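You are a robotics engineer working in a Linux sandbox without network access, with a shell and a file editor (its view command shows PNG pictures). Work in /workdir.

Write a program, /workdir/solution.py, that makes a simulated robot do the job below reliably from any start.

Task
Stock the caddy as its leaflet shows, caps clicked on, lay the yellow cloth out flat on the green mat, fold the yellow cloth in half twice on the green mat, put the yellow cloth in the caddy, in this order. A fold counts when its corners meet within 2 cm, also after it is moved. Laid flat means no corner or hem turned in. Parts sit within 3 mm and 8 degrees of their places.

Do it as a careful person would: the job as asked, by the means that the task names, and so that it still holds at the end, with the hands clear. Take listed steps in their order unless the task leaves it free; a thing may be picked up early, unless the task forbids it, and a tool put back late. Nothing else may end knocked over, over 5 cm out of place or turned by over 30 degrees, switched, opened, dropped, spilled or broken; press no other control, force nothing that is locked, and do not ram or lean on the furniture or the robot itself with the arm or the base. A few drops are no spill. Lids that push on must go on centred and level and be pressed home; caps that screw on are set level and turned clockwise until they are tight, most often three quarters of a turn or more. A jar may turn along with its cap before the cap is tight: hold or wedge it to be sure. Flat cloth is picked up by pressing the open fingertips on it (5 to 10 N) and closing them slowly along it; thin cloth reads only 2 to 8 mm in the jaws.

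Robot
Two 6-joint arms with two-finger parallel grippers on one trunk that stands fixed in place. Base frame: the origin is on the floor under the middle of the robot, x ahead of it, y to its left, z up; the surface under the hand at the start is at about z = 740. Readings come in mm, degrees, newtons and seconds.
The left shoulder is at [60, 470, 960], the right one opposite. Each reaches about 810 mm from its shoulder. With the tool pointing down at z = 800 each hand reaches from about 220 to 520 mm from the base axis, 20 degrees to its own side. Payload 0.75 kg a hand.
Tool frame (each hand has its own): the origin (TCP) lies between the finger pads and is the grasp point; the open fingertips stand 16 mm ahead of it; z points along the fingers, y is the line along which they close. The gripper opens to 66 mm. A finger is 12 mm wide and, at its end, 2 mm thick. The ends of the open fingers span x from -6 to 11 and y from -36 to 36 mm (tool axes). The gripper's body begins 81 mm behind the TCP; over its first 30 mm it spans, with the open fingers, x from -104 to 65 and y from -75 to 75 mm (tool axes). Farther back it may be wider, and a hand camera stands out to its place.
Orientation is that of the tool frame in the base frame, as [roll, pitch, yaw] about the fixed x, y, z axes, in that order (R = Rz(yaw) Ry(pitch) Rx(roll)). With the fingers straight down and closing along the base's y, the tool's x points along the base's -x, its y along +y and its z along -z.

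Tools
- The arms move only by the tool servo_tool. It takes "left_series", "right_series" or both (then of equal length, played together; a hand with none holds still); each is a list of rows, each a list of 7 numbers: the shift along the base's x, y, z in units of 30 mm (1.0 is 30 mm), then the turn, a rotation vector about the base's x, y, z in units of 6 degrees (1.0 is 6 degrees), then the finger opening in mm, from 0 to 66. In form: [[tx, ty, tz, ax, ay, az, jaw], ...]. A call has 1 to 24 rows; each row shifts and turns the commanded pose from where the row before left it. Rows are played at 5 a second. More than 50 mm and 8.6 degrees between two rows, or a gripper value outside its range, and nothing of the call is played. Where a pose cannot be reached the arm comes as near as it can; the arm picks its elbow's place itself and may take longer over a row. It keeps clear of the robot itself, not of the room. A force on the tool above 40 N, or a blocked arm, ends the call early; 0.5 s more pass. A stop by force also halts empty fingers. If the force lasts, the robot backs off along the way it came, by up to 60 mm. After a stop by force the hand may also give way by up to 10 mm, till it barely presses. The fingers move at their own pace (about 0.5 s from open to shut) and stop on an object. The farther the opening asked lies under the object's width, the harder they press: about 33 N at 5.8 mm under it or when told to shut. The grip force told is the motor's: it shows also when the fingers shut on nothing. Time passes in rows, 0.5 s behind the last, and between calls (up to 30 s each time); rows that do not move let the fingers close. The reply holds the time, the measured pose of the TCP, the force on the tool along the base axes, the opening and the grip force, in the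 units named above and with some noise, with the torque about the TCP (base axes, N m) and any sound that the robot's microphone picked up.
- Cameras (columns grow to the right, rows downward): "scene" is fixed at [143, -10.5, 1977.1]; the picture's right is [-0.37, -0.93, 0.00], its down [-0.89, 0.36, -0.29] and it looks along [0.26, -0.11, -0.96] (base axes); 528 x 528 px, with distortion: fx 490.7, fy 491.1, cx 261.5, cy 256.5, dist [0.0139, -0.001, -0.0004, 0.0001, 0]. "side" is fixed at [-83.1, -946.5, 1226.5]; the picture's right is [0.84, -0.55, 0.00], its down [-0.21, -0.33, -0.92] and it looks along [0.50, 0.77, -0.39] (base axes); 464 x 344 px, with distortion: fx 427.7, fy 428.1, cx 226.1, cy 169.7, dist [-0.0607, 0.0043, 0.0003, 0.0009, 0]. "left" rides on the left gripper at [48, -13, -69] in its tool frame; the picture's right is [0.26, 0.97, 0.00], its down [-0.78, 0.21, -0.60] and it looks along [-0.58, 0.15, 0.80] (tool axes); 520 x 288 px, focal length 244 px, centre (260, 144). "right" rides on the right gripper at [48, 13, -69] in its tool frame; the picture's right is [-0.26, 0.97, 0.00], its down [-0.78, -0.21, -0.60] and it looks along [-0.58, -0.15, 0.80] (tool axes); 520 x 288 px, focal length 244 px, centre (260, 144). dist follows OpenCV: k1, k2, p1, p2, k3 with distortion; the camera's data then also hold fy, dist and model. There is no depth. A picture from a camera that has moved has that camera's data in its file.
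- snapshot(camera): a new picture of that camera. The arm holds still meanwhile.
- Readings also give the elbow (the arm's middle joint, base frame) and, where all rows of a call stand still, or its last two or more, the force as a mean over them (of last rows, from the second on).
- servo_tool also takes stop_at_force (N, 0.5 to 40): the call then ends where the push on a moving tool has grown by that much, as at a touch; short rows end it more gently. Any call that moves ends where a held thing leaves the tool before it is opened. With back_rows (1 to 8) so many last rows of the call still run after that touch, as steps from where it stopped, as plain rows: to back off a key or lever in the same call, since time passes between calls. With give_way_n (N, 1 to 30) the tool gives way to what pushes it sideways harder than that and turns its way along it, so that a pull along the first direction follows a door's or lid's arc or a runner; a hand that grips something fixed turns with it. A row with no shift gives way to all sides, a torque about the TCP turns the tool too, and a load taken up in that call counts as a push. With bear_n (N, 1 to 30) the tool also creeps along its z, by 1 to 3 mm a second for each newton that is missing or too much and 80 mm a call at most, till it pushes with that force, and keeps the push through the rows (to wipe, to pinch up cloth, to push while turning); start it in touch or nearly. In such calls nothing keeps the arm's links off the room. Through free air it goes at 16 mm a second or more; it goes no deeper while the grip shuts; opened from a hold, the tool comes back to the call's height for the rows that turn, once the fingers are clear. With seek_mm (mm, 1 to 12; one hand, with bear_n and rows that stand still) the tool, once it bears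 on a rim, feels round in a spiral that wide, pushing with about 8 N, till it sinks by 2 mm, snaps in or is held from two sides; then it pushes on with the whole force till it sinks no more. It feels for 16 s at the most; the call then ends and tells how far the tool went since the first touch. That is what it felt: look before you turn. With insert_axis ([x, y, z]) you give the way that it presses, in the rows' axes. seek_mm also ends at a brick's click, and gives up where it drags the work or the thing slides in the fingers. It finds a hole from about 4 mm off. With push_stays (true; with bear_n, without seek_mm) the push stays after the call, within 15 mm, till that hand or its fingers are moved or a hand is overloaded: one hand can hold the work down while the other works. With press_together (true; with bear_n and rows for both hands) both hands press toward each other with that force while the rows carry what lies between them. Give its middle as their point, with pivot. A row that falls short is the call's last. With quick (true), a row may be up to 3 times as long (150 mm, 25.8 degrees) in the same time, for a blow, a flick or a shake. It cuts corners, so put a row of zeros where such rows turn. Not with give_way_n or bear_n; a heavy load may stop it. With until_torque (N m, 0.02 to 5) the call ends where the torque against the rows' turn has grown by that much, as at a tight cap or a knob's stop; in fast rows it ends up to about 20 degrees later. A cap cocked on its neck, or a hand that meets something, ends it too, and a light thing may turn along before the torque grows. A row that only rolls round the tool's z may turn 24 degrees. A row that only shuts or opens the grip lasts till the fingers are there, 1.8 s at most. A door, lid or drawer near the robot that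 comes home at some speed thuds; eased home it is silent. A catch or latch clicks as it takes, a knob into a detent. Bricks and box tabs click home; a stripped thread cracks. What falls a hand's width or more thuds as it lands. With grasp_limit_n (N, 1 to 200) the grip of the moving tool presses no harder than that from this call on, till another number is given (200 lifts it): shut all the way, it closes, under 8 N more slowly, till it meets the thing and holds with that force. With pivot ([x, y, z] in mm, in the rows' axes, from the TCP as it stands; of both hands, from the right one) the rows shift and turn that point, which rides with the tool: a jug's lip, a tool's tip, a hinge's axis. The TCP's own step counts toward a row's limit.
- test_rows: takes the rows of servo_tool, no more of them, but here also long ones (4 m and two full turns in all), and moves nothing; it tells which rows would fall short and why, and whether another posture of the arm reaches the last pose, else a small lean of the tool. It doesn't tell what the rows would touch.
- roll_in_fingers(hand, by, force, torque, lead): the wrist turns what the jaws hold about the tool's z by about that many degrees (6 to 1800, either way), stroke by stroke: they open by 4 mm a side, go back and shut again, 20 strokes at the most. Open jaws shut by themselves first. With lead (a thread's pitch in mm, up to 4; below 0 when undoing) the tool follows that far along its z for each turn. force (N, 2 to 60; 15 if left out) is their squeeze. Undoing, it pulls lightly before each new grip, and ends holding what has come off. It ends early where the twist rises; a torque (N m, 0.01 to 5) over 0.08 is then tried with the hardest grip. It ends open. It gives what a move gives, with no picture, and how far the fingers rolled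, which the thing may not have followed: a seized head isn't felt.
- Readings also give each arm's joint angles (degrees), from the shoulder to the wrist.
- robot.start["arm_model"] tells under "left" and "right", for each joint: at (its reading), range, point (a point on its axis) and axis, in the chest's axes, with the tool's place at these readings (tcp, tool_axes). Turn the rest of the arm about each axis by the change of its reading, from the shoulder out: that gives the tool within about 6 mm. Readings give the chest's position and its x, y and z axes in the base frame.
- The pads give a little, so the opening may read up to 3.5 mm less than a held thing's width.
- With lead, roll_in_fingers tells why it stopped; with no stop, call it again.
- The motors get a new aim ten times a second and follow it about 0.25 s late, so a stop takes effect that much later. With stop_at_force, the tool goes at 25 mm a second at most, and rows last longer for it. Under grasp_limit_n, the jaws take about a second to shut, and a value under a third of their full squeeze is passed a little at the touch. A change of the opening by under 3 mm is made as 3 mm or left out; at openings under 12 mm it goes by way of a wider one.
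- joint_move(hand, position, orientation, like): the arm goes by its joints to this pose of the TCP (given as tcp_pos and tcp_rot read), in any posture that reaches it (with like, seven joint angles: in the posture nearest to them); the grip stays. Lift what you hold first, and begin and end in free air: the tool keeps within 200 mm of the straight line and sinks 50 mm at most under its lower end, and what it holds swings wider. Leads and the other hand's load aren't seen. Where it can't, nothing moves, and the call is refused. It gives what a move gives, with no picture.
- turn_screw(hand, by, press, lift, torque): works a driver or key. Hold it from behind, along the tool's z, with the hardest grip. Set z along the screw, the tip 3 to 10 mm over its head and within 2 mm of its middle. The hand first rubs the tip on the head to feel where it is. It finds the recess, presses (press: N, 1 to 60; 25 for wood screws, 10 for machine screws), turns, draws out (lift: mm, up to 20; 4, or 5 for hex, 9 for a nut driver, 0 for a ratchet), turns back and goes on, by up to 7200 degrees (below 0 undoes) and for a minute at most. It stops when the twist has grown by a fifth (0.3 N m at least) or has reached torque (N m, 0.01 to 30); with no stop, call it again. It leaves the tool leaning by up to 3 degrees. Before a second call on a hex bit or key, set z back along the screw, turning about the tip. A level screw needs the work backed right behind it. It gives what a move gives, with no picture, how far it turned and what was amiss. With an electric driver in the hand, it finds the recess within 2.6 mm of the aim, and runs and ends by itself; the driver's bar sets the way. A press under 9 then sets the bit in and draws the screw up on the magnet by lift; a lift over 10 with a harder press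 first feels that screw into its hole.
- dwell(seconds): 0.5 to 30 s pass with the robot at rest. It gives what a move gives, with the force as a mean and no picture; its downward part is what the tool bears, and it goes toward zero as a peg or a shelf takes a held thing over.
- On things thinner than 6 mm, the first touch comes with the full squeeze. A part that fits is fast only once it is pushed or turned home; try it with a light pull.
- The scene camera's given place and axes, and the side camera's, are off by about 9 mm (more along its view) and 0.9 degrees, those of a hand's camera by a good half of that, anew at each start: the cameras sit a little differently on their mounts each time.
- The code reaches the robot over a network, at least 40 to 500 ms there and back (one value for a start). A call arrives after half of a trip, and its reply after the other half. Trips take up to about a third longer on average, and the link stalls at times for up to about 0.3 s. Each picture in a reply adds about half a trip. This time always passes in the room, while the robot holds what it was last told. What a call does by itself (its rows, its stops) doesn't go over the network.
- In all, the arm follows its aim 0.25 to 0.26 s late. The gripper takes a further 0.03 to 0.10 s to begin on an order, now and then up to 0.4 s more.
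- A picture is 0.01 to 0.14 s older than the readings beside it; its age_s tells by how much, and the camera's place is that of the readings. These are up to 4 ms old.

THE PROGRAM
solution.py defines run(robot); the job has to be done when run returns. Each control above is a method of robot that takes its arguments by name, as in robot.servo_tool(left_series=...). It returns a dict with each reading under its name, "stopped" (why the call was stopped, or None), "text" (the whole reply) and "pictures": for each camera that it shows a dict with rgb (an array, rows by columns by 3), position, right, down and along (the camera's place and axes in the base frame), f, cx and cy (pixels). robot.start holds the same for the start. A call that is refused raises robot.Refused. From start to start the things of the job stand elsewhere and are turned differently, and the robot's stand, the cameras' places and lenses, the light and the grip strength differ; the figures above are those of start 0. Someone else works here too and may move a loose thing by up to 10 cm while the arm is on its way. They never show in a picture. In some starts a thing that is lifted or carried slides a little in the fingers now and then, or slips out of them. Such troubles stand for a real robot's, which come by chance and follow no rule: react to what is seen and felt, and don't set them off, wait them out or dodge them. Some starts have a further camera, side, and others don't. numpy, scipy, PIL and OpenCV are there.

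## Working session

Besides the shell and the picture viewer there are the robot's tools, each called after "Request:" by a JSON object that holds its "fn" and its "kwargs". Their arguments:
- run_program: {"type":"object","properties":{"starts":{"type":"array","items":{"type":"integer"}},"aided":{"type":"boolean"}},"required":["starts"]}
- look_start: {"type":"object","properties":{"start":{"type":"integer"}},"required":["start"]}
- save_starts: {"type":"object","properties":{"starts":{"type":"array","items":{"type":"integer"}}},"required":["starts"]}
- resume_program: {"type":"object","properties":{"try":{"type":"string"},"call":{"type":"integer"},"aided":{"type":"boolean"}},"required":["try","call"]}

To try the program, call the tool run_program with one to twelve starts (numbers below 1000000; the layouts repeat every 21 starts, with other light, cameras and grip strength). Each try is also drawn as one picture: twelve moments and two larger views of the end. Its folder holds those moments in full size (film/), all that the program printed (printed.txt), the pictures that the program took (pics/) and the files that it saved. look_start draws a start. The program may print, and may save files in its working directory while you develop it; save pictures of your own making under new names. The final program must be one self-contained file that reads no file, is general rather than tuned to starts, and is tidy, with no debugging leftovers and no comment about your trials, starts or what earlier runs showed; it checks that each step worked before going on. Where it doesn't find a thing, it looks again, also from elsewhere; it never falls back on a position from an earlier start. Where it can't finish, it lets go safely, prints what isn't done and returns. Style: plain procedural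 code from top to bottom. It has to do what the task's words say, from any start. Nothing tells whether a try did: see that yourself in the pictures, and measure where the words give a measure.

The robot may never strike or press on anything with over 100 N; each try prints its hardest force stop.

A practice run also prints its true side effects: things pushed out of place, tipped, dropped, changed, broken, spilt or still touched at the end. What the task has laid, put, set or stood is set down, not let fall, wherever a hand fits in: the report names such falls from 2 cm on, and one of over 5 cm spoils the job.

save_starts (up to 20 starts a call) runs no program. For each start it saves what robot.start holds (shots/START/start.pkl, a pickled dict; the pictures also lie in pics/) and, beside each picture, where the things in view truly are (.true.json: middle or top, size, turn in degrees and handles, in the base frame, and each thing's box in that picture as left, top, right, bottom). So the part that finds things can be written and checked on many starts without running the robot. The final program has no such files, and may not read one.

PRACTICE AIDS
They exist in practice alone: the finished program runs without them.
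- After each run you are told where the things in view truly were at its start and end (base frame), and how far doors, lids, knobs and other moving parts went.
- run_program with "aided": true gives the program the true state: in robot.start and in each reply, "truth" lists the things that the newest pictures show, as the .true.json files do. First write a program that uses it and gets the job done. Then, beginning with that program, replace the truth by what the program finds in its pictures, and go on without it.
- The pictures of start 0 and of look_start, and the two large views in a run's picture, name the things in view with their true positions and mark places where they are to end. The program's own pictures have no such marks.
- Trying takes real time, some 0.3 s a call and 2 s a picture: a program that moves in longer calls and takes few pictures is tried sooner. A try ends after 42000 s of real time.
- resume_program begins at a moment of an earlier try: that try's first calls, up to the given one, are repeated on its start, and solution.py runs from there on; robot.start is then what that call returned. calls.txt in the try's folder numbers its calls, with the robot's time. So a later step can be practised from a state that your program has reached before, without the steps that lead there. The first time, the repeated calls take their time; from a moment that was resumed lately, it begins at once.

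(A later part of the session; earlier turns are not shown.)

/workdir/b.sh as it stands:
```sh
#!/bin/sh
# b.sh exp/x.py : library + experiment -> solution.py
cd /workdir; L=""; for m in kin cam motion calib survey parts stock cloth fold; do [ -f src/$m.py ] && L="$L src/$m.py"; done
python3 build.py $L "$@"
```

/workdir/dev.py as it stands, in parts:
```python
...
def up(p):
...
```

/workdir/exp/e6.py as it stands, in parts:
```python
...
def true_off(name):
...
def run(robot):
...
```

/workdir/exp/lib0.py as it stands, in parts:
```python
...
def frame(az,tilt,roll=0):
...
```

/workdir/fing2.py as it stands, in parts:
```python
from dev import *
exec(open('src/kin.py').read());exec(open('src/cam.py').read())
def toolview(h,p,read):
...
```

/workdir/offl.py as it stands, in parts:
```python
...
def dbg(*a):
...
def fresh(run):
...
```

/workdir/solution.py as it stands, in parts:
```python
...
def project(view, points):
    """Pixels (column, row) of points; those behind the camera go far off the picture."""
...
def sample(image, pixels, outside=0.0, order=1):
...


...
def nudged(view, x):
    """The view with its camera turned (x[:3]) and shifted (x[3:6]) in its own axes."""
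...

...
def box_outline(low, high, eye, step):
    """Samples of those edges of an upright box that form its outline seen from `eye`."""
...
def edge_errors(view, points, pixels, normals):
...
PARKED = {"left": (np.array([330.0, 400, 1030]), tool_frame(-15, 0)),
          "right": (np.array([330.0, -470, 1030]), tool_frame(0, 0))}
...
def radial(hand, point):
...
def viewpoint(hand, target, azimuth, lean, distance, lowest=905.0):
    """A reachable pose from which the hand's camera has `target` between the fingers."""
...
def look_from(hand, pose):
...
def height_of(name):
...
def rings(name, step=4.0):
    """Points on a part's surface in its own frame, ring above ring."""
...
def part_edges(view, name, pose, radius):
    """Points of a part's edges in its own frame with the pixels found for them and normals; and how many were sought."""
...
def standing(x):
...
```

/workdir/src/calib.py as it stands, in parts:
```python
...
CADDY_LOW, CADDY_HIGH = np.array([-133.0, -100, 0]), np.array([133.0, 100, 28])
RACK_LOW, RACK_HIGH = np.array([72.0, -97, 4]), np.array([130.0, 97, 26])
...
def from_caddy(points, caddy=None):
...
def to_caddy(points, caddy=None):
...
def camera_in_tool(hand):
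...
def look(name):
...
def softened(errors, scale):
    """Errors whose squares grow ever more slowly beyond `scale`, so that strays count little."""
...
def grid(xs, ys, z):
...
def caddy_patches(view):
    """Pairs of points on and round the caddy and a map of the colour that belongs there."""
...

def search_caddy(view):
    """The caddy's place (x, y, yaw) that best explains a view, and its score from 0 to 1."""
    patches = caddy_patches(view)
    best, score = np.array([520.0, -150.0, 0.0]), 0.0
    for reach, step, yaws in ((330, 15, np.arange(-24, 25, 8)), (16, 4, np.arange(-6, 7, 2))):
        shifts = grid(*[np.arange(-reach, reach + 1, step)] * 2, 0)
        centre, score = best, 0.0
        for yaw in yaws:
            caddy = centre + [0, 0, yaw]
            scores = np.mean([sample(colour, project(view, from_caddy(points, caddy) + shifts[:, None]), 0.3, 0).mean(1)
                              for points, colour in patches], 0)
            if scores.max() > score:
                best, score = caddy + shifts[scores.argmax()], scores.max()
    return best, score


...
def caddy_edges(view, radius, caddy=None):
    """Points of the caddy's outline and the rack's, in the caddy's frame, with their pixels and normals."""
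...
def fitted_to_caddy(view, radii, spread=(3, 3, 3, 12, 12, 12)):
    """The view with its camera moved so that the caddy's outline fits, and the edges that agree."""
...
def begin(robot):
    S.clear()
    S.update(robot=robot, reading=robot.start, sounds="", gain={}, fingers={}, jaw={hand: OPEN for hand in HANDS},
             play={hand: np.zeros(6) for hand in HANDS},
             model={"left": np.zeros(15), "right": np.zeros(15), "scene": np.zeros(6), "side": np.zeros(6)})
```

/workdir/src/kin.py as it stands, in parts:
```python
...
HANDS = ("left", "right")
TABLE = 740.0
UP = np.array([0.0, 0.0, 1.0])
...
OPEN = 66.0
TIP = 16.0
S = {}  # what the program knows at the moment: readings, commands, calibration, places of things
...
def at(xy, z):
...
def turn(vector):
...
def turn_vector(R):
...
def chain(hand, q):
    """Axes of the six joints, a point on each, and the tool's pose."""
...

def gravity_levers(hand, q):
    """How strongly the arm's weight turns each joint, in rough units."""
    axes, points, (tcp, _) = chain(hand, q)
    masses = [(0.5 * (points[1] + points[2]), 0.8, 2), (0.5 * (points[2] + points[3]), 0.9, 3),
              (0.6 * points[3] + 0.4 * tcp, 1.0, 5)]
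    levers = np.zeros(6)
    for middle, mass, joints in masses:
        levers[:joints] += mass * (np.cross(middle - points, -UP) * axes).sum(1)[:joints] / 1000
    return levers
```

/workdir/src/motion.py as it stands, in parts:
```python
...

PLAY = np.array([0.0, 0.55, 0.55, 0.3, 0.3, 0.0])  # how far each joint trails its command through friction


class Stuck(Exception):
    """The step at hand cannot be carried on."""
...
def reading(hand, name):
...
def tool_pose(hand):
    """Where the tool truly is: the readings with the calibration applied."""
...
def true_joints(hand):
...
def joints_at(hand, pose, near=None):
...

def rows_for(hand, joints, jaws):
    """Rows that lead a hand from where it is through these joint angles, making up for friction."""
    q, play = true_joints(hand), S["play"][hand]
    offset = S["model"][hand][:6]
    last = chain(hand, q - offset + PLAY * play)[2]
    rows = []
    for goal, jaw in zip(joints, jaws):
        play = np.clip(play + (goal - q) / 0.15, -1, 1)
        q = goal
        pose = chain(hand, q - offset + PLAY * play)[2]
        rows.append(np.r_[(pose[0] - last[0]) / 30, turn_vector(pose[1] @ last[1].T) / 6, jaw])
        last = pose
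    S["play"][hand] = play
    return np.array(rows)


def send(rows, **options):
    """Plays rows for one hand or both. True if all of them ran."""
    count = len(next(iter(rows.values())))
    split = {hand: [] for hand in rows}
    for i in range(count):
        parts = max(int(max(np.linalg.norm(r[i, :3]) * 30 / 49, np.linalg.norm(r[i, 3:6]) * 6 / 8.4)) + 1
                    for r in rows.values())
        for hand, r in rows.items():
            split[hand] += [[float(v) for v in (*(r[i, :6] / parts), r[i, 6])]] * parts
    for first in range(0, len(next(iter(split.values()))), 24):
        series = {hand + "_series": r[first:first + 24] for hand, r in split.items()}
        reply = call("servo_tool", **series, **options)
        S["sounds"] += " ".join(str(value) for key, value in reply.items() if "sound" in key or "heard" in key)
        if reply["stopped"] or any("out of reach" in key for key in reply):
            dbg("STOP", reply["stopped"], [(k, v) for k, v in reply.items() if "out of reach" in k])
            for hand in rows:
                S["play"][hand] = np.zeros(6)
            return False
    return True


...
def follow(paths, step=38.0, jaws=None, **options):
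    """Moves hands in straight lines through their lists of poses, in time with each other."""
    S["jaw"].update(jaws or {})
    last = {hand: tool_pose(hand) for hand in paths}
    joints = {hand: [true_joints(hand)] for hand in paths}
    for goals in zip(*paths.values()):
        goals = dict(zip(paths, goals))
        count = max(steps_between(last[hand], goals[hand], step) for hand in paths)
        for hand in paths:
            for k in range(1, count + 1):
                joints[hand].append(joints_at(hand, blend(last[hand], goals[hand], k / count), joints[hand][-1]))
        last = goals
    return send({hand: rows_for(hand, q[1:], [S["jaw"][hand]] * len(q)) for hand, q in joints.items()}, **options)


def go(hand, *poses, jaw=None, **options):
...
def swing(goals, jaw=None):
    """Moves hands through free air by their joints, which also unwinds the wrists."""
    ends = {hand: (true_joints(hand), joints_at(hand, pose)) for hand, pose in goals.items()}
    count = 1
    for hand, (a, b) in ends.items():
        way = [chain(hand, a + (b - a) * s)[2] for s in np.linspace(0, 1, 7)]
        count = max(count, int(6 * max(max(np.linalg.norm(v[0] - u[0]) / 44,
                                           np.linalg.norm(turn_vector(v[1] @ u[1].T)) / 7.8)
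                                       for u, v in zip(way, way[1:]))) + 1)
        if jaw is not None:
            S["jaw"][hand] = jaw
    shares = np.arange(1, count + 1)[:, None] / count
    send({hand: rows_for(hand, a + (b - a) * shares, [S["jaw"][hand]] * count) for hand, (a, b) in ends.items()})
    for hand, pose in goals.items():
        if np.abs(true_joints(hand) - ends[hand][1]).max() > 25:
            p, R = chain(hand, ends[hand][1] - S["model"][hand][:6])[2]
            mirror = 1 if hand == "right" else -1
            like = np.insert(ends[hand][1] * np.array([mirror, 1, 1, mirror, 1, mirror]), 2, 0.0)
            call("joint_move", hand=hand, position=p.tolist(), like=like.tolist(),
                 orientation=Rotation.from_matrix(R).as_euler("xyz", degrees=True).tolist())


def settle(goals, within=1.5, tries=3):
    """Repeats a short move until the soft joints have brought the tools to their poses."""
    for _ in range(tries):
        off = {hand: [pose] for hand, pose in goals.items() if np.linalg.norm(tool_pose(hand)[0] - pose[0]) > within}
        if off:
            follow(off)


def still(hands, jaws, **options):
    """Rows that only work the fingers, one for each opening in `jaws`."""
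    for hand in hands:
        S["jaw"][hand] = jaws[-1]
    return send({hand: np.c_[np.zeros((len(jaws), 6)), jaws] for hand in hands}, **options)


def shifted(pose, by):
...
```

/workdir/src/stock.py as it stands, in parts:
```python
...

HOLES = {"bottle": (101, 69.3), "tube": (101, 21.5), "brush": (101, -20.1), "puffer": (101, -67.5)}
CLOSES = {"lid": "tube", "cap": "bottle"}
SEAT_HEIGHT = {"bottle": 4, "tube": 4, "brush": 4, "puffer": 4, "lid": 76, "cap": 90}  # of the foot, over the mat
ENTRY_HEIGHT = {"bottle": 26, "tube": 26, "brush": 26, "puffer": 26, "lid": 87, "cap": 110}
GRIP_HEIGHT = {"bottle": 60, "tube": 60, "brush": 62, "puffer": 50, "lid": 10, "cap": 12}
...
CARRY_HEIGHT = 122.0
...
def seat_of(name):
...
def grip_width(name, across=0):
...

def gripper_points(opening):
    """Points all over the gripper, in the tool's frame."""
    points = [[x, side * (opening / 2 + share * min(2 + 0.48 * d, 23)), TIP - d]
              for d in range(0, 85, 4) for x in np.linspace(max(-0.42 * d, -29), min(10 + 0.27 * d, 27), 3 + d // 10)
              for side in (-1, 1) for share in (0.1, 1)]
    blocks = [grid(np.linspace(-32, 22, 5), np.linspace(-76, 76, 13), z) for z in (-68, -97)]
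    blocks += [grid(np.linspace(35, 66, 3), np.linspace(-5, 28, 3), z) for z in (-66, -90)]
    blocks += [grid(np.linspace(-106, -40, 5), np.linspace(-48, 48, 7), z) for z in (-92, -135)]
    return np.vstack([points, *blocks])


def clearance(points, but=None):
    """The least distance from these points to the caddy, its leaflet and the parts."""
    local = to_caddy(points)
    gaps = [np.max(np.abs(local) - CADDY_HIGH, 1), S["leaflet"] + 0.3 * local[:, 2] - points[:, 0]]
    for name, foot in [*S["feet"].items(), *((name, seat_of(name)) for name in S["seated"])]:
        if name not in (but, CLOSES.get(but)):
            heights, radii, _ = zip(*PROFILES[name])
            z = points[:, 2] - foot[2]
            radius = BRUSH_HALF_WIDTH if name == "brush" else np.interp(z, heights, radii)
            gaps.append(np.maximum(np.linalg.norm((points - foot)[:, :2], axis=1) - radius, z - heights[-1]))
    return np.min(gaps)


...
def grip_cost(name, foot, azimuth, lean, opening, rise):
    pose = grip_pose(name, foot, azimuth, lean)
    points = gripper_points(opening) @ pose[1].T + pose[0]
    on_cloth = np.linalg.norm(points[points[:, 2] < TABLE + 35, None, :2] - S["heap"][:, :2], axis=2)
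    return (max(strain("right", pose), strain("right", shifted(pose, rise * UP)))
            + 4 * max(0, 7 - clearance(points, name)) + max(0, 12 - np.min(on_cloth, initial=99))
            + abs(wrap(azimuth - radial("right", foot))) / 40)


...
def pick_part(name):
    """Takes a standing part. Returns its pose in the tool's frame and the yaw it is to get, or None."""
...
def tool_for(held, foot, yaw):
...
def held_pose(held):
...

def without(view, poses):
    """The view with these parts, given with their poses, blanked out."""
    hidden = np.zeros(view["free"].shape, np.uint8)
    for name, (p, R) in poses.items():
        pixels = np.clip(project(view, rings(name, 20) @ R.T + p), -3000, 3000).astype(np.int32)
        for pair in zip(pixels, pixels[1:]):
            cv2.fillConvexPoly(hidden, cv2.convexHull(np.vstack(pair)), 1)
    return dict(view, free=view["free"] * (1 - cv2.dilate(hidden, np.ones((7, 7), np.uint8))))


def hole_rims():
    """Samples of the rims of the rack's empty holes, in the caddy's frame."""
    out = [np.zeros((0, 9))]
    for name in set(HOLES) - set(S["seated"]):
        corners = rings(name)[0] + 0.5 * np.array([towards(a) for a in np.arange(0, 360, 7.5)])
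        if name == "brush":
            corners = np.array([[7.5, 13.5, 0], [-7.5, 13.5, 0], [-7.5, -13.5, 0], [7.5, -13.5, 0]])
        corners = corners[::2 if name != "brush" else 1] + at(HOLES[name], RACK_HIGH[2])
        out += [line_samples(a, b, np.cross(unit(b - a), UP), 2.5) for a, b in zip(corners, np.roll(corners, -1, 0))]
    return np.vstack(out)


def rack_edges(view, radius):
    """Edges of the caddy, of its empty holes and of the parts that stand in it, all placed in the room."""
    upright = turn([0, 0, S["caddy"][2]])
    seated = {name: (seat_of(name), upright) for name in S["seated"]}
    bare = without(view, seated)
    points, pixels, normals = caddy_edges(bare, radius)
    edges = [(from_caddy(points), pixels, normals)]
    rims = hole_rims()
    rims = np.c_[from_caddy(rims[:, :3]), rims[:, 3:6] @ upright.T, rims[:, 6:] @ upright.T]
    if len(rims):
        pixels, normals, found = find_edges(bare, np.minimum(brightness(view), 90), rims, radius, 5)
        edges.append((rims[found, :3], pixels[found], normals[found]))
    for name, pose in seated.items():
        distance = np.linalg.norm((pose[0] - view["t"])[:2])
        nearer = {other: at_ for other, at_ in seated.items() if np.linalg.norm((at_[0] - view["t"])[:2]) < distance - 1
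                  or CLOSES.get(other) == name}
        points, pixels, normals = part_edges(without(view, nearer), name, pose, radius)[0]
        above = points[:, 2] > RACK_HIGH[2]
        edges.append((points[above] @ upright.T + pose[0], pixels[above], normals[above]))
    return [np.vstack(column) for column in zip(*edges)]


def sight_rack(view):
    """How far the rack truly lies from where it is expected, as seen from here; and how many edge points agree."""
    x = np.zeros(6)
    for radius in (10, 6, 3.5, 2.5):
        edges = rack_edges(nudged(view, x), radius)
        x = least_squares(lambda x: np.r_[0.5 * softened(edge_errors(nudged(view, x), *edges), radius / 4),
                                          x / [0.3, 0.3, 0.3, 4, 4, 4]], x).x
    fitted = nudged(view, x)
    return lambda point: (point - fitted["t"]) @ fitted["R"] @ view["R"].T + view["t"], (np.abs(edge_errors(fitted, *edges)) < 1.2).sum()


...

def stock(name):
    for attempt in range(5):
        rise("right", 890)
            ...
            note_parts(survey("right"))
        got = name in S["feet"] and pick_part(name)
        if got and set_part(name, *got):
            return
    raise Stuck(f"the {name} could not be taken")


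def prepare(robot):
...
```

```bash
cd /workdir
python3 - <<'E'
s=open('src/motion.py').read()
s=s.replace('''PLAY = np.array([0.0, 0.55, 0.55, 0.3, 0.3, 0.0])  # how far each joint trails its command through friction
''','''PLAY = np.array([0.12, 0.6, 0.6, 0.3, 0.3, 0.0])  # how far each joint trails its command through friction
STIFFNESS = np.array([5.0, 5, 4, 2.5, 2, 2.5])  # N m for each degree that a joint is held back
''')
i=s.index('def rows_for(');j=s.index('def send(')
s=s[:i]+'''def command_for(hand, q):
    """The pose to ask for so that the joints stand at q, against their friction and the push that is wanted."""
    axes, points, (tcp, _) = chain(hand, q)
    give = np.cross(axes, tcp - points) @ S["push"][hand] / 1000 / STIFFNESS
    return chain(hand, q - S["model"][hand][:6] + PLAY * S["play"][hand] + give)[2]


def rows_for(hand, joints, push=None):
    """Rows that lead a hand from where it is through these joint angles, building up a push (N) on the way."""
    q, rows = true_joints(hand), []
    last = command_for(hand, q)
    pushes = np.linspace(S["push"][hand], np.zeros(3) if push is None else push, len(joints) + 1)[1:]
    for goal, S["push"][hand] in zip(joints, pushes):
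        S["play"][hand] = np.clip(S["play"][hand] + (goal - q) / 0.15, -1, 1)
        q, pose = goal, command_for(hand, goal)
        rows.append(np.r_[(pose[0] - last[0]) / 30, turn_vector(pose[1] @ last[1].T) / 6, S["jaw"][hand]])
        last = pose
    return np.array(rows)


'''+s[j:]
s=s.replace('''                S["play"][hand] = np.zeros(6)
            return False''','''                S["play"][hand], S["push"][hand] = np.zeros(6), np.zeros(3)
            return False''')
s=s.replace('rows_for(hand, q[1:], [S["jaw"][hand]] * len(q))','rows_for(hand, q[1:])')
s=s.replace('rows_for(hand, a + (b - a) * shares, [S["jaw"][hand]] * count)','rows_for(hand, a + (b - a) * shares)')
i=s.index('def settle(');j=s.index('def still(')
s=s[:i]+'''def press(hands, force):
    """Has hands that touch something bear straight down on it with this force, without sliding."""
    return send({hand: rows_for(hand, [true_joints(hand)] * 3, -force * UP) for hand in hands})


'''+s[j:]
open('src/motion.py','w').write(s)

s=open('src/kin.py').read()
s=s[:s.index('\n\ndef gravity_levers')]
open('src/kin.py','w').write(s)

s=open('src/calib.py').read()
s=s.replace('play={hand: np.zeros(6) for hand in HANDS},','play={hand: np.zeros(6) for hand in HANDS}, push={hand: np.zeros(3) for hand in HANDS},')
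s=s.replace('''def search_caddy(view):
    """The caddy's place (x, y, yaw) that best explains a view, and its score from 0 to 1."""
    patches = caddy_patches(view)
    best, score = np.array([520.0, -150.0, 0.0]), 0.0
    for reach, step, yaws in ((330, 15, np.arange(-24, 25, 8)), (16, 4, np.arange(-6, 7, 2))):''','''def search_caddy(view, near=(520.0, -150.0, 0.0), within=330):
    """The caddy's place (x, y, yaw) that best explains a view, and its score from 0 to 1."""
    patches = caddy_patches(view)
    best, score = np.array(near), 0.0
    for reach, step, yaws in ((within, 15, np.arange(-24, 25, 8)), (16, 4, np.arange(-6, 7, 2))):''')
open('src/calib.py','w').write(s)

s=open('src/stock.py').read()
s=s.replace('(101, 69.3), "tube": (101, 21.5), "brush": (101, -20.1), "puffer": (101, -67.5)','(101.5, 69.5), "tube": (101.5, 21.7), "brush": (101.5, -20), "puffer": (101.5, -67.3)')
i=s.index('def gripper_points(');j=s.index('def clearance(')
s=s[:i]+'''def gripper_pieces(opening):
    """Points all over each finger and each block of the gripper's body, in the tool's frame."""
    fingers = [np.array([[x, side * (opening / 2 + share * min(2 + 0.48 * d, 23)), TIP - d] for d in range(0, 85, 4)
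                         for x in np.linspace(max(-0.42 * d, -29), min(10 + 0.27 * d, 27), 3 + d // 10)
                         for share in (0.1, 1)]) for side in (-1, 1)]
    blocks = [(np.linspace(-32, 22, 5), np.linspace(-76, 76, 13), (-68, -97)),
              (np.linspace(35, 66, 3), np.linspace(-5, 28, 3), (-66, -90)),
              (np.linspace(-106, -40, 5), np.linspace(-48, 48, 7), (-92, -135))]
    return fingers + [np.vstack([grid(xs, ys, z) for z in zs]) for xs, ys, zs in blocks]


'''+s[j:]
s=s.replace('points = gripper_points(opening) @ pose[1].T','points = np.vstack(gripper_pieces(opening)) @ pose[1].T')
i=s.index('def without(');j=s.index('def hole_rims(')
s=s[:i]+'''def blanked(view, pieces, margin):
    """The view with these convex pieces, each a set of points, left out."""
    hidden = np.zeros(view["free"].shape, np.uint8)
    for points in pieces:
        cv2.fillConvexPoly(hidden, cv2.convexHull(np.clip(project(view, points), -3000, 3000).astype(np.int32)), 1)
    return dict(view, free=view["free"] * (1 - cv2.dilate(hidden, np.ones((2 * margin + 1,) * 2, np.uint8))))


def without(view, poses):
    """The view with these parts, given with their poses, left out."""
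    stacks = [rings(name, 20) @ R.T + p for name, (p, R) in poses.items()]
    return blanked(view, [np.vstack(pair) for stack in stacks for pair in zip(stack, stack[1:])], 3)


def without_gripper(view, hand, margin):
    if view["name"] == hand:
        return view
    p, R = tool_pose(hand)
    return blanked(view, [points @ R.T + p for points in gripper_pieces(reading(hand, "gripper_width"))], margin)


def in_front(view, pose, but=None):
    """The poses of the seated parts that are nearer to the camera than a pose."""
    poses = {name: (seat_of(name), turn([0, 0, S["caddy"][2]])) for name in S["seated"] if name != but}
    distance = np.linalg.norm((pose[0] - view["t"])[:2])
    return {name: other for name, other in poses.items()
            if np.linalg.norm((other[0] - view["t"])[:2]) < distance - 20 or CLOSES.get(name, "") == but}


'''+s[j:]
i=s.index('    for name, pose in seated.items():\n        distance');j=s.index('        above = points[:, 2] > RACK_HIGH')
s=s[:i]+'''    for name, pose in seated.items():
        points, pixels, normals = part_edges(without(view, in_front(view, pose, name)), name, pose, radius)[0]
'''+s[j:]
i=s.index('def sight_rack(');j=s.index('def stock(')
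s=s[:i]+'''def sight(name, held):
    """Sees the held part and the rack with both hands' cameras.

    Returns how the part lies in the fingers; the same with the arm's own error added, to steer by; and how much of the
    part's outline agrees."""
    still(["right"], [0])
    views, (p, R) = [look("right"), look("left")], tool_pose("right")
    grip = held[0] + held[1][:, 2] * GRIP_HEIGHT[name]

    def in_tool(x):
        turned = turn([x[15], x[16], 0]) @ held[1] @ turn([0, 0, x[17]])
        return grip + x[12:15] - turned[:, 2] * GRIP_HEIGHT[name], turned

    def scene(x):
        fitted = [nudged(views[0], x[:6]), nudged(views[1], x[6:12])]
        swivel = fitted[0]["R"] @ views[0]["R"].T
        foot, axes = in_tool(x)
        return fitted, (fitted[0]["t"] + swivel @ (p + R @ foot - views[0]["t"]), swivel @ R @ axes)

    def errors(x):
        fitted, (foot, axes) = scene(x)
        return (np.concatenate([edge_errors(view, *edges) for view, edges in zip(fitted, rack)]),
                np.concatenate([edge_errors(view, e[0] @ axes.T + foot, *e[1:]) for view, (e, _) in zip(fitted, part)]))

    x = np.zeros(18)
    spread = np.array([0.3, 0.3, 0.3, 3, 3, 3, 0.4, 0.4, 0.4, 4, 4, 4, 2, 0.7, 3, 1, 4, 2.5])
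    for radius in (10, 6, 4, 2.5, 2.5):
        fitted, pose = scene(x)
        rack = [rack_edges(without(without_gripper(view, "right", 4), {name: pose}), radius) for view in fitted]
        part = [part_edges(without(without_gripper(view, "right", 0), in_front(view, pose)), name, pose, radius)
                for view in fitted]
        x = least_squares(lambda x: np.r_[0.6 * softened(np.concatenate(errors(x)), radius / 4), x / spread],
                          x, x_scale=spread, max_nfev=8).x
    foot, axes = scene(x)[1]
    fit = (np.abs(errors(x)[1]) < 1.3).sum() / max(sum(count for _, count in part), 25)
    dbg("sight", x, round(fit, 2), [len(e[0]) for e in rack], [len(e[0][0]) for e in part], (np.abs(errors(x)[0]) < 1.2).sum(),
        "EST", foot + axes[:, 2] * height_of(name) / 2 - seat_of(name) - height_of(name) / 2 * UP, round(np.degrees(np.arccos(axes[2, 2]))), "TRUE", true_off(name))
    return in_tool(x), ((foot - p) @ R, R.T @ axes), fit


def caddy_agreement(view):
    """The share of the caddy's visible outline that is found where the caddy is thought to be."""
    view = without(without_gripper(view, "right", 5), {name: standing([*seat_of(name)[:2], 0]) for name in S["seated"]})
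    fitted, edges = fitted_to_caddy(view, (8, 4, 2.5), (0.4, 0.4, 0.4, 3, 3, 3))
    outline = from_caddy(box_outline(CADDY_LOW, CADDY_HIGH, to_caddy(view["t"]), 6)[:, :3])
    moved = np.linalg.norm(fitted["t"] - view["t"])
    share = len(edges[0]) / max(sample(view["free"], project(fitted, outline), order=0).sum(), 20)
    dbg("caddy agrees", round(share, 2), round(moved, 1))
    return share if moved < 9 else 0


def find_caddy(hand):
    """Finds the caddy anew after it has been moved."""
    middle = from_caddy(np.zeros(3))
    views = [without_gripper(look_from(hand, viewpoint(hand, middle, radial(hand, middle) + azimuth, 10, 450)), "right", 5)
             for azimuth in (-15, 5)]
    caddy = max((search_caddy(view, S["caddy"], 120) for view in views), key=lambda found: found[1])[0]
    for radius in (12, 8, 4, 2.5):
        edges = [caddy_edges(view, radius, caddy) for view in views]
        caddy = least_squares(lambda x: softened(np.concatenate(
            [edge_errors(view, from_caddy(e[0], x), *e[1:]) for view, e in zip(views, edges)] + [0.01 * (x - caddy)]),
            radius / 4), caddy).x
    dbg("caddy", S["caddy"], "->", caddy)
    S["caddy"] = caddy


def watch(name):
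    """Brings the left hand's camera to bear on a part's seat, making sure of the caddy's place."""
    for attempt in range(2):
        target = at(seat_of(name), TABLE + 0.5 * ENTRY_HEIGHT[name] + 20)
        view = look_from("left", viewpoint("left", target, -42, 18, 320, 925))
        if attempt or caddy_agreement(view) > 0.4:
            return
        find_caddy("left")


def insert(name, steer, yaw):
    """Slides the part's foot outwards over its seat until it sinks in, then pushes it home. True if it has got there."""
    seat, depth = seat_of(name), ENTRY_HEIGHT[name] - SEAT_HEIGHT[name]

    def height():
        dbg("   at", (held_pose(steer)[0] - seat) @ turn([0, 0, radial("right", seat)]), reading("right", "contact_force"), S["sounds"])
        return held_pose(steer)[0][2] - seat[2]

    S["sounds"] = ""
    for stage in ([(-5.5, -2, 5)], [(-4, 0, 1.5)], [(-3.5, 0, -2.5), (-1.7, 0, -3.7), (0, 0, -5)]):
        go("right", *[near_entry(name, steer, yaw, offset) for offset in stage], step=9)
        height()
    if height() > depth - 2.5:
        go("right", shifted(tool_pose("right"), -3 * UP))
        if height() > depth - 3:
            return False
    for share in (0.6, 1.0, 1.0):
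        if height() > 1.5:
            go("right", near_entry(name, steer, yaw, (0, 0, -share * depth)), step=9)
    for force in (12, 19, 26, 32) if name in CLOSES else (5,):
        if "snap" not in S["sounds"]:
            press(["right"], force)
            height()
    home = "snap" in S["sounds"] if name in CLOSES else height() < 4
    press(["right"], 0)
    return home


def near_entry(name, held, yaw, offset):
    """The tool's pose with the part's foot off the mouth of its seat: outwards from the shoulder, leftwards and up."""
    mouth = at(seat_of(name), TABLE + ENTRY_HEIGHT[name])
    return tool_for(held, mouth + turn([0, 0, radial("right", mouth)]) @ offset, yaw + S["caddy"][2])


def set_part(name, held, yaw):
    """Carries the held part to its seat and sets it in. False if it has slipped out on the way."""
    S["feet"].pop(name)
    steer, over = held, CARRY_HEIGHT - ENTRY_HEIGHT[name]
    for attempt in range(5):
        if not attempt:
            go("right", shifted(tool_pose("right"), (TABLE + CARRY_HEIGHT - held_pose(held)[0][2]) * UP), step=30)
            go("right", near_entry(name, held, yaw, (-45, -20, over)), step=30)
            watch(name)
        else:
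            go("right", shifted(tool_pose("right"), (TABLE + ENTRY_HEIGHT[name] + 16 - held_pose(steer)[0][2]) * UP))
        if reading("right", "gripper_width") < 4:
            return False
        go("right", *[near_entry(name, steer, yaw, offset) for offset in ((-26, -14, 26), (-10, -6, 12))], step=20)
        held, steer, fit = sight(name, held)
        offset = (held_pose(steer)[0] - at(seat_of(name), TABLE + ENTRY_HEIGHT[name])) @ turn([0, 0, radial("right", seat_of(name))])
        if (offset[0] > -5 or offset[1] > -1.5 or offset[2] < 5) and attempt < 2:
            continue
        if insert(name, steer, yaw):
            break
    else:
        raise Stuck(f"the {name} does not go into its place")
    still(["right"], [min(max(reading("right", "gripper_width"), grip_width(name)) + 12, OPEN)])
    go("right", shifted(tool_pose("right"), (height_of(name) - GRIP_HEIGHT[name] + 35) * UP), step=20)
    S["seated"].append(name)
    return True


'''+s[j:]
s=s.replace('''        got = name in S["feet"] and pick_part(name)
        if got and set_part(name, *got):
            return
''','''        got = name in S["feet"] and pick_part(name)
        done = got and set_part(name, *got)
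        swing({"left": PARKED["left"]})
        if done:
            return
''')
open('src/stock.py','w').write(s)
E
sed -i 's/look("right")\n        dbg("DONE"/XX/' exp/e6.py; ./b.sh exp/e6.py; python3 -m pyflakes solution.py 2>&1 | head; python3 - <<'E'
import os;os.chdir('/workdir')
from offl import *
fresh('runs/008_start14')
for cad in ((500,-310,0),(500,-160,0),(550,-260,0)):
    S['caddy']=np.array(cad,float)
    for name in ('bottle','puffer','cap'):
        t=at(seat_of(name), TABLE + 0.5 * ENTRY_HEIGHT[name] + 20);p=viewpoint("left", t, -42, 18, 320, 925);c=p[0]+p[1]@camera_in_tool('left')['t']
        print(cad,name,p[0].round(),round(np.degrees(np.arccos(-p[1][2,2]))),np.linalg.norm(c-t).round(),joints_at('left',p).round())
E
```

```text
python3.13: No module named pyflakes
(500, -310, 0) bottle [350. -83. 928.] 26 420.0 [-66.  42.  54.  12.  60. -27.]
(500, -310, 0) puffer [ 243. -151.  969.] 29 552.0 [-79.  51.  32.  18.  74. -38.]
(500, -310, 0) cap [367. -92. 925.] 32 384.0 [-65.  42.  57.  15.  52. -29.]
(500, -160, 0) bottle [413.  23. 930.] 18 356.0 [-53.  33.  68.   4.  61. -12.]
(500, -160, 0) puffer [350. -70. 928.] 26 420.0 [-65.  39.  60.  12.  57. -27.]
(500, -160, 0) cap [438.   8. 951.] 18 320.0 [-52.  39.  53.   3.  70. -10.]
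(550, -260, 0) bottle [416. -44. 930.] 24 404.0 [-57.  43.  52.   7.  62. -17.]
(550, -260, 0) puffer [ 324. -119.  928.] 32 504.0 [-70.  44.  53.  18.  56. -35.]
(550, -260, 0) cap [433. -52. 928.] 30 368.0 [-57.  43.  55.   9.  54. -18.]
```

```bash
cd /workdir; cat > lint.py <<'E'
import ast,builtins,sys,symtable
src=open(sys.argv[1] if len(sys.argv)>1 else 'solution.py').read()
top=symtable.symtable(src,'s','exec');defined={s.get_name() for s in top.get_symbols() if s.is_assigned() or s.is_imported() or s.is_namespace()}
used=set()
def walk(t):
    for s in t.get_symbols():
        if s.is_referenced() and (s.is_global() or t is top):
            used.add(s.get_name())
            if s.get_name() not in defined and not hasattr(builtins,s.get_name()) and s.get_name()!='LOG': print('undefined',s.get_name(),'in',t.get_name())
    for c in t.get_children(): walk(c)
walk(top)
if len(sys.argv)>1: print('unused',sorted(defined-used))
E
echo 'python3 lint.py' >> b.sh
sed -i 's/viewpoint("left", target, -42, 18, 320, 925)/viewpoint("left", target, radial("left", target) + 7, 24, 320, 920)/' src/stock.py; ./b.sh exp/e6.py; python3 - <<'E'
import os;os.chdir('/workdir')
from offl import *
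fresh('runs/008_start14')
for cad in ((500,-310,0),(500,-160,0),(550,-260,0)):
    S['caddy']=np.array(cad,float)
    for name in ('bottle','puffer','cap'):
        t=at(seat_of(name), TABLE + 0.5 * ENTRY_HEIGHT[name] + 20);p=viewpoint("left", t, radial("left", t) + 7, 24, 320, 920);c=p[0]+p[1]@camera_in_tool('left')['t']
        print(cad,name,p[0].round(),round(np.degrees(np.arccos(-p[1][2,2]))),np.linalg.norm(c-t).round(),joints_at('left',p).round())
E
```

```text
(500, -310, 0) bottle [369. -74. 923.] 26 408.0 [-63.  42.  56.   9.  57. -20.]
(500, -310, 0) puffer [ 316. -130.  924.] 32 492.0 [-70.  45.  52.  13.  53. -25.]
(500, -310, 0) cap [387. -83. 921.] 32 372.0 [-62.  42.  58.  11.  49. -21.]
(500, -160, 0) bottle [368.  38. 924.] 24 392.0 [-57.  23.  88.  10.  47. -24.]
(500, -160, 0) puffer [383. -74. 924.] 24 392.0 [-61.  45.  49.   7.  63. -18.]
(500, -160, 0) cap [423.   8. 931.] 24 320.0 [-54.  34.  69.   7.  55. -18.]
(550, -260, 0) bottle [407. -43. 923.] 26 408.0 [-58.  40.  59.   9.  56. -21.]
(550, -260, 0) puffer [ 350. -101.  924.] 32 492.0 [-66.  42.  58.  14.  50. -26.]
(550, -260, 0) cap [440. -61. 924.] 30 356.0 [-57.  46.  49.   9.  56. -19.]
```

Request:
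{"fn": "run_program", "kwargs": {"starts": [5,13,2,9,14,19], "aided": true}}

```text
start 5: the program ran to its end; ended at 258 s after 193 calls; force stops 0; side effects: none; picture: runs/010_start5/film.png
truly, at the start (base frame, mm): blue spray bottle middle [294.0, 38.0, 793.0], turned -24.0 degrees; swab tube middle [456.0, -414.0, 781.0], turned 94.0 degrees; yellow dusting brush middle [314.0, -206.0, 785.0], turned -88.0 degrees; red air puffer middle [491.0, -79.0, 796.0], turned 46.0 degrees; orange spray cap middle [314.0, -79.0, 752.0], turned -86.0 degrees; green swab lid middle [362.0, -398.0, 748.0], turned -97.0 degrees; yellow cloth middle [481.0, 24.0, 758.0], its own corners [[432.0, 59.0, 741.0], [399.0, -10.0, 747.0], [594.0, -38.0, 741.0], [481.0, 83.0, 748.0]], 28% lying open; green mat top [574.0, 15.0, 740.0], turned -90.0 degrees; caddy top [471.0, -260.0, 744.0], turned -90.0 degrees; white cleaning caddy middle [500.0, -260.0, 754.0], turned -90.0 degrees
truly, at the end (base frame, mm): blue spray bottle middle [602.0, -190.0, 797.0], turned -56.0 degrees; swab tube middle [602.0, -238.0, 785.0], turned 147.0 degrees; yellow dusting brush middle [602.0, -279.0, 789.0], turned -89.0 degrees; red air puffer middle [509.0, -440.0, 763.0], turned 170.0 degrees; orange spray cap middle [314.0, -79.0, 752.0], turned -86.0 degrees; green swab lid middle [362.0, -398.0, 748.0], turned -97.0 degrees; yellow cloth middle [481.0, 24.0, 758.0], its own corners [[432.0, 59.0, 741.0], [399.0, -10.0, 747.0], [594.0, -38.0, 741.0], [481.0, 83.0, 748.0]], 28% lying open; green mat top [574.0, 15.0, 740.0], turned -90.0 degrees; caddy top [471.0, -260.0, 744.0], turned -90.0 degrees; white cleaning caddy middle [500.0, -260.0, 754.0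], turned -90.0 degrees; caddy leaflet middle [765.0, -224.0, 873.0], turned -88.0 degrees; brass thumb nut middle [357.0, -570.0, 750.0], turned -90.0 degrees; finned aluminium block middle [447.0, -598.0, 757.0], turned -86.0 degrees; burnt processor middle [262.0, -583.0, 755.0], turned -90.0 degrees; brass thumb nut middle [357.0, -626.0, 750.0], turned -90.0 degrees; pink chip rest middle [262.0, -583.0, 746.0], turned -90.0 degrees
[190 255s] the puffer does not go into its place

start 13: the program ran to its end; ended at 308 s after 254 calls; force stops 0; side effects: none; picture: runs/010_start13/film.png
truly, at the start (base frame, mm): blue spray bottle middle [504.0, 33.0, 793.0], turned 24.0 degrees; swab tube middle [326.0, -223.0, 781.0], turned 152.0 degrees; yellow dusting brush middle [424.0, -403.0, 785.0], turned -61.0 degrees; red air puffer middle [382.0, -82.0, 796.0], turned 68.0 degrees; orange spray cap middle [317.0, -281.0, 752.0], turned 93.0 degrees; green swab lid middle [374.0, -415.0, 748.0], turned -58.0 degrees; yellow cloth middle [426.0, 8.0, 758.0], its own corners [[401.0, 60.0, 741.0], [340.0, 4.0, 748.0], [508.0, -81.0, 741.0], [476.0, 65.0, 763.0]], 27% lying open; green mat top [574.0, 15.0, 740.0], turned -90.0 degrees; caddy top [471.0, -260.0, 744.0], turned -90.0 degrees; white cleaning caddy middle [500.0, -260.0, 754.0], turned -90.0 degrees; caddy leaflet middle [753.0, -246.0, 873.0], turned -90.0 degrees; brass thumb nut middle [357.0, -570.0, 750.0], turned -90.0 degrees
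truly, at the end (base frame, mm): blue spray bottle middle [603.0, -189.0, 797.0], turned -10.0 degrees; swab tube middle [603.0, -237.0, 785.0], turned -161.0 degrees; yellow dusting brush middle [603.0, -279.0, 789.0], turned 91.0 degrees; red air puffer middle [602.0, -327.0, 800.0], turned 64.0 degrees; orange spray cap middle [603.0, -189.0, 843.0], turned 176.0 degrees; green swab lid middle [603.0, -237.0, 824.0], turned 74.0 degrees; yellow cloth middle [427.0, 9.0, 757.0], its own corners [[401.0, 60.0, 741.0], [340.0, 4.0, 748.0], [508.0, -81.0, 741.0], [492.0, 74.0, 741.0]], 30% lying open; green mat top [574.0, 15.0, 740.0], turned -90.0 degrees; caddy top [472.0, -259.0, 744.0], turned -90.0 degrees; white cleaning caddy middle [501.0, -259.0, 754.0], turned -90.0 degrees; caddy leaflet middle [753.0, -246.0, 873.0], turned -90.0 degrees; brass thumb nut middle [357.0, -570.0, 750.0], turned -90.0 degrees; finned aluminium block middle [447.0, -598.0, 757.0], turned -86.0 degrees; burnt processor middle [262.0, -583.0, 755.0], turned -90.0 degrees; brass thumb nut middle [357.0, -626.0, 750.0], turned -90.0 degrees; pink chip rest middle [262.0, -583.0, 746.0], turned -90.0 degrees
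[251 305s] the cap does not go into its place

start 2: the program ran to its end; ended at 354 s after 277 calls; force stops 0; side effects: none; picture: runs/010_start2/film.png
truly, at the start (base frame, mm): blue spray bottle middle [427.0, 68.0, 793.0], turned 163.0 degrees; swab tube middle [472.0, -370.0, 781.0], turned -32.0 degrees; yellow dusting brush middle [280.0, -174.0, 785.0], turned -78.0 degrees; red air puffer middle [368.0, -4.0, 796.0], turned 71.0 degrees; orange spray cap middle [292.0, -382.0, 752.0], turned -180.0 degrees; green swab lid middle [316.0, -304.0, 748.0], turned 39.0 degrees; yellow cloth middle [538.0, 10.0, 758.0], its own corners [[502.0, 43.0, 741.0], [480.0, -34.0, 747.0], [645.0, -58.0, 741.0], [556.0, 65.0, 741.0]], 24% lying open; green mat top [574.0, 65.0, 740.0], turned -90.0 degrees; caddy top [471.0, -210.0, 744.0], turned -90.0 degrees; white cleaning caddy middle [500.0, -210.0, 754.0], turned -90.0 degrees
truly, at the end (base frame, mm): blue spray bottle middle [599.0, -142.0, 797.0], turned 154.0 degrees; swab tube middle [600.0, -190.0, 785.0], turned 46.0 degrees; yellow dusting brush middle [600.0, -232.0, 789.0], turned -86.0 degrees; red air puffer middle [643.0, -295.0, 791.0], turned 59.0 degrees; orange spray cap middle [599.0, -142.0, 842.0], turned 163.0 degrees; green swab lid middle [600.0, -190.0, 824.0], turned 137.0 degrees; yellow cloth middle [538.0, 10.0, 758.0], its own corners [[502.0, 43.0, 741.0], [480.0, -34.0, 747.0], [645.0, -58.0, 741.0], [556.0, 65.0, 741.0]], 24% lying open; green mat top [574.0, 65.0, 740.0], turned -90.0 degrees; caddy top [469.0, -213.0, 744.0], turned -90.0 degrees; white cleaning caddy middle [498.0, -213.0, 754.0], turned -90.0 degrees; caddy leaflet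 middle [767.0, -165.0, 873.0], turned -94.0 degrees; brass thumb nut middle [357.0, -520.0, 750.0], turned -90.0 degrees; finned aluminium block middle [447.0, -548.0, 757.0], turned -86.0 degrees; burnt processor middle [262.0, -533.0, 755.0], turned -90.0 degrees; brass thumb nut middle [357.0, -576.0, 750.0], turned -90.0 degrees; pink chip rest middle [262.0, -533.0, 746.0], turned -90.0 degrees

start 9: the program ran to its end; ended at 310 s after 265 calls; force stops 0; side effects: none; picture: runs/010_start9/film.png
truly, at the start (base frame, mm): blue spray bottle middle [396.0, 22.0, 793.0], turned 56.0 degrees; swab tube middle [385.0, -441.0, 781.0], turned -100.0 degrees; yellow dusting brush middle [298.0, -294.0, 785.0], turned -74.0 degrees; red air puffer middle [264.0, 6.0, 796.0], turned 122.0 degrees; orange spray cap middle [295.0, -78.0, 752.0], turned 175.0 degrees; green swab lid middle [300.0, -350.0, 748.0], turned 98.0 degrees; yellow cloth middle [485.0, -70.0, 756.0], its own corners [[438.0, -37.0, 741.0], [412.0, -108.0, 745.0], [594.0, -115.0, 741.0], [481.0, 3.0, 743.0]], 28% lying open; green mat top [574.0, 15.0, 740.0], turned -90.0 degrees; caddy top [471.0, -260.0, 744.0], turned -90.0 degrees; white cleaning caddy middle [500.0, -260.0, 754.0], turned -90.0 degrees
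truly, at the end (base frame, mm): blue spray bottle middle [598.0, -189.0, 797.0], turned 33.0 degrees; swab tube middle [587.0, -243.0, 778.0], turned -40.0 degrees; yellow dusting brush middle [599.0, -279.0, 789.0], turned -90.0 degrees; red air puffer middle [598.0, -328.0, 800.0], turned 101.0 degrees; orange spray cap middle [295.0, -78.0, 752.0], turned 175.0 degrees; green swab lid middle [448.0, -306.0, 757.0], turned -139.0 degrees; yellow cloth middle [485.0, -70.0, 756.0], its own corners [[438.0, -37.0, 741.0], [412.0, -108.0, 745.0], [594.0, -115.0, 741.0], [481.0, 3.0, 743.0]], 28% lying open; green mat top [574.0, 15.0, 740.0], turned -90.0 degrees; caddy top [467.0, -261.0, 744.0], turned -90.0 degrees; white cleaning caddy middle [496.0, -261.0, 754.0], turned -90.0 degrees; caddy leaflet middle [762.0, -226.0, 873.0], turned -92.0 degrees; brass thumb nut middle [357.0, -570.0, 750.0], turned -90.0 degrees; finned aluminium block middle [447.0, -598.0, 757.0], turned -86.0 degrees; burnt processor middle [262.0, -583.0, 755.0], turned -90.0 degrees; brass thumb nut middle [357.0, -626.0, 750.0], turned -90.0 degrees; pink chip rest middle [262.0, -583.0, 746.0], turned -90.0 degrees
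[262 307s] the lid does not go into its place

start 14: the program ran to its end; ended at 340 s after 232 calls; force stops 0; side effects: none; picture: runs/010_start14/film.png
truly, at the start (base frame, mm): blue spray bottle middle [425.0, 45.0, 793.0], turned 40.0 degrees; swab tube middle [318.0, -75.0, 781.0], turned 54.0 degrees; yellow dusting brush middle [323.0, -283.0, 785.0], turned -76.0 degrees; red air puffer middle [293.0, 7.0, 796.0], turned -171.0 degrees; orange spray cap middle [468.0, -402.0, 752.0], turned -161.0 degrees; green swab lid middle [326.0, -382.0, 748.0], turned -177.0 degrees; yellow cloth middle [555.0, -43.0, 755.0], its own corners [[517.0, -2.0, 741.0], [476.0, -64.0, 754.0], [645.0, -127.0, 741.0], [594.0, 7.0, 743.0]], 26% lying open; green mat top [574.0, 15.0, 740.0], turned -90.0 degrees; caddy top [471.0, -260.0, 744.0], turned -90.0 degrees; white cleaning caddy middle [500.0, -260.0, 754.0], turned -90.0 degrees; caddy leaflet middle [766.0, -248.0, 873.0], turned -91.0 degrees
truly, at the end (base frame, mm): blue spray bottle middle [601.0, -190.0, 797.0], turned 16.0 degrees; swab tube middle [602.0, -238.0, 785.0], turned 46.0 degrees; yellow dusting brush middle [602.0, -279.0, 789.0], turned -90.0 degrees; red air puffer middle [602.0, -329.0, 800.0], turned 169.0 degrees; orange spray cap middle [601.0, -190.0, 842.0], turned 160.0 degrees; green swab lid middle [602.0, -238.0, 824.0], turned -46.0 degrees; yellow cloth middle [555.0, -43.0, 755.0], its own corners [[517.0, -2.0, 741.0], [476.0, -64.0, 754.0], [645.0, -127.0, 741.0], [594.0, 7.0, 743.0]], 26% lying open; green mat top [574.0, 15.0, 740.0], turned -90.0 degrees; caddy top [470.0, -260.0, 744.0], turned -90.0 degrees; white cleaning caddy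 middle [499.0, -260.0, 754.0], turned -90.0 degrees; caddy leaflet middle [766.0, -248.0, 873.0], turned -91.0 degrees; brass thumb nut middle [357.0, -570.0, 750.0], turned -90.0 degrees; finned aluminium block middle [447.0, -598.0, 757.0], turned -86.0 degrees; burnt processor middle [262.0, -583.0, 755.0], turned -90.0 degrees; brass thumb nut middle [357.0, -626.0, 750.0], turned -90.0 degrees; pink chip rest middle [262.0, -583.0, 746.0], turned -90.0 degrees

start 19: the program ran to its end; ended at 365 s after 262 calls; force stops 0; side effects: none; picture: runs/010_start19/film.png
truly, at the start (base frame, mm): blue spray bottle middle [319.0, -260.0, 793.0], turned -83.0 degrees; swab tube middle [308.0, -487.0, 781.0], turned 82.0 degrees; yellow dusting brush middle [403.0, -448.0, 785.0], turned -121.0 degrees; red air puffer middle [345.0, -132.0, 796.0], turned -47.0 degrees; orange spray cap middle [369.0, -31.0, 752.0], turned 73.0 degrees; green swab lid middle [285.0, -395.0, 748.0], turned 175.0 degrees; yellow cloth middle [522.0, -70.0, 758.0], its own corners [[470.0, -35.0, 741.0], [451.0, -103.0, 776.0], [628.0, -155.0, 741.0], [537.0, -12.0, 767.0]], 23% lying open; green mat top [574.0, -35.0, 740.0], turned -90.0 degrees; caddy top [471.0, -310.0, 744.0], turned -90.0 degrees; white cleaning caddy middle [500.0, -310.0, 754.0], turned -90.0 degrees
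truly, at the end (base frame, mm): blue spray bottle middle [598.0, -240.0, 797.0], turned -47.0 degrees; swab tube middle [598.0, -288.0, 785.0], turned -175.0 degrees; yellow dusting brush middle [598.0, -330.0, 789.0], turned -89.0 degrees; red air puffer middle [597.0, -378.0, 800.0], turned -54.0 degrees; orange spray cap middle [598.0, -240.0, 842.0], turned 64.0 degrees; green swab lid middle [598.0, -288.0, 824.0], turned -37.0 degrees; yellow cloth middle [522.0, -70.0, 758.0], its own corners [[470.0, -35.0, 741.0], [451.0, -103.0, 776.0], [628.0, -155.0, 741.0], [537.0, -12.0, 767.0]], 23% lying open; green mat top [574.0, -35.0, 740.0], turned -90.0 degrees; caddy top [467.0, -310.0, 744.0], turned -90.0 degrees; white cleaning caddy middle [496.0, -310.0, 754.0], turned -90.0 degrees; caddy leaflet middle [765.0, -303.0, 873.0], turned -89.0 degrees; brass thumb nut middle [357.0, -620.0, 750.0], turned -90.0 degrees; finned aluminium block middle [447.0, -648.0, 757.0], turned -86.0 degrees; burnt processor middle [262.0, -633.0, 755.0], turned -90.0 degrees; pink chip rest middle [262.0, -633.0, 746.0], turned -90.0 degrees; white data lead middle [392.0, 672.0, 743.0]
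```

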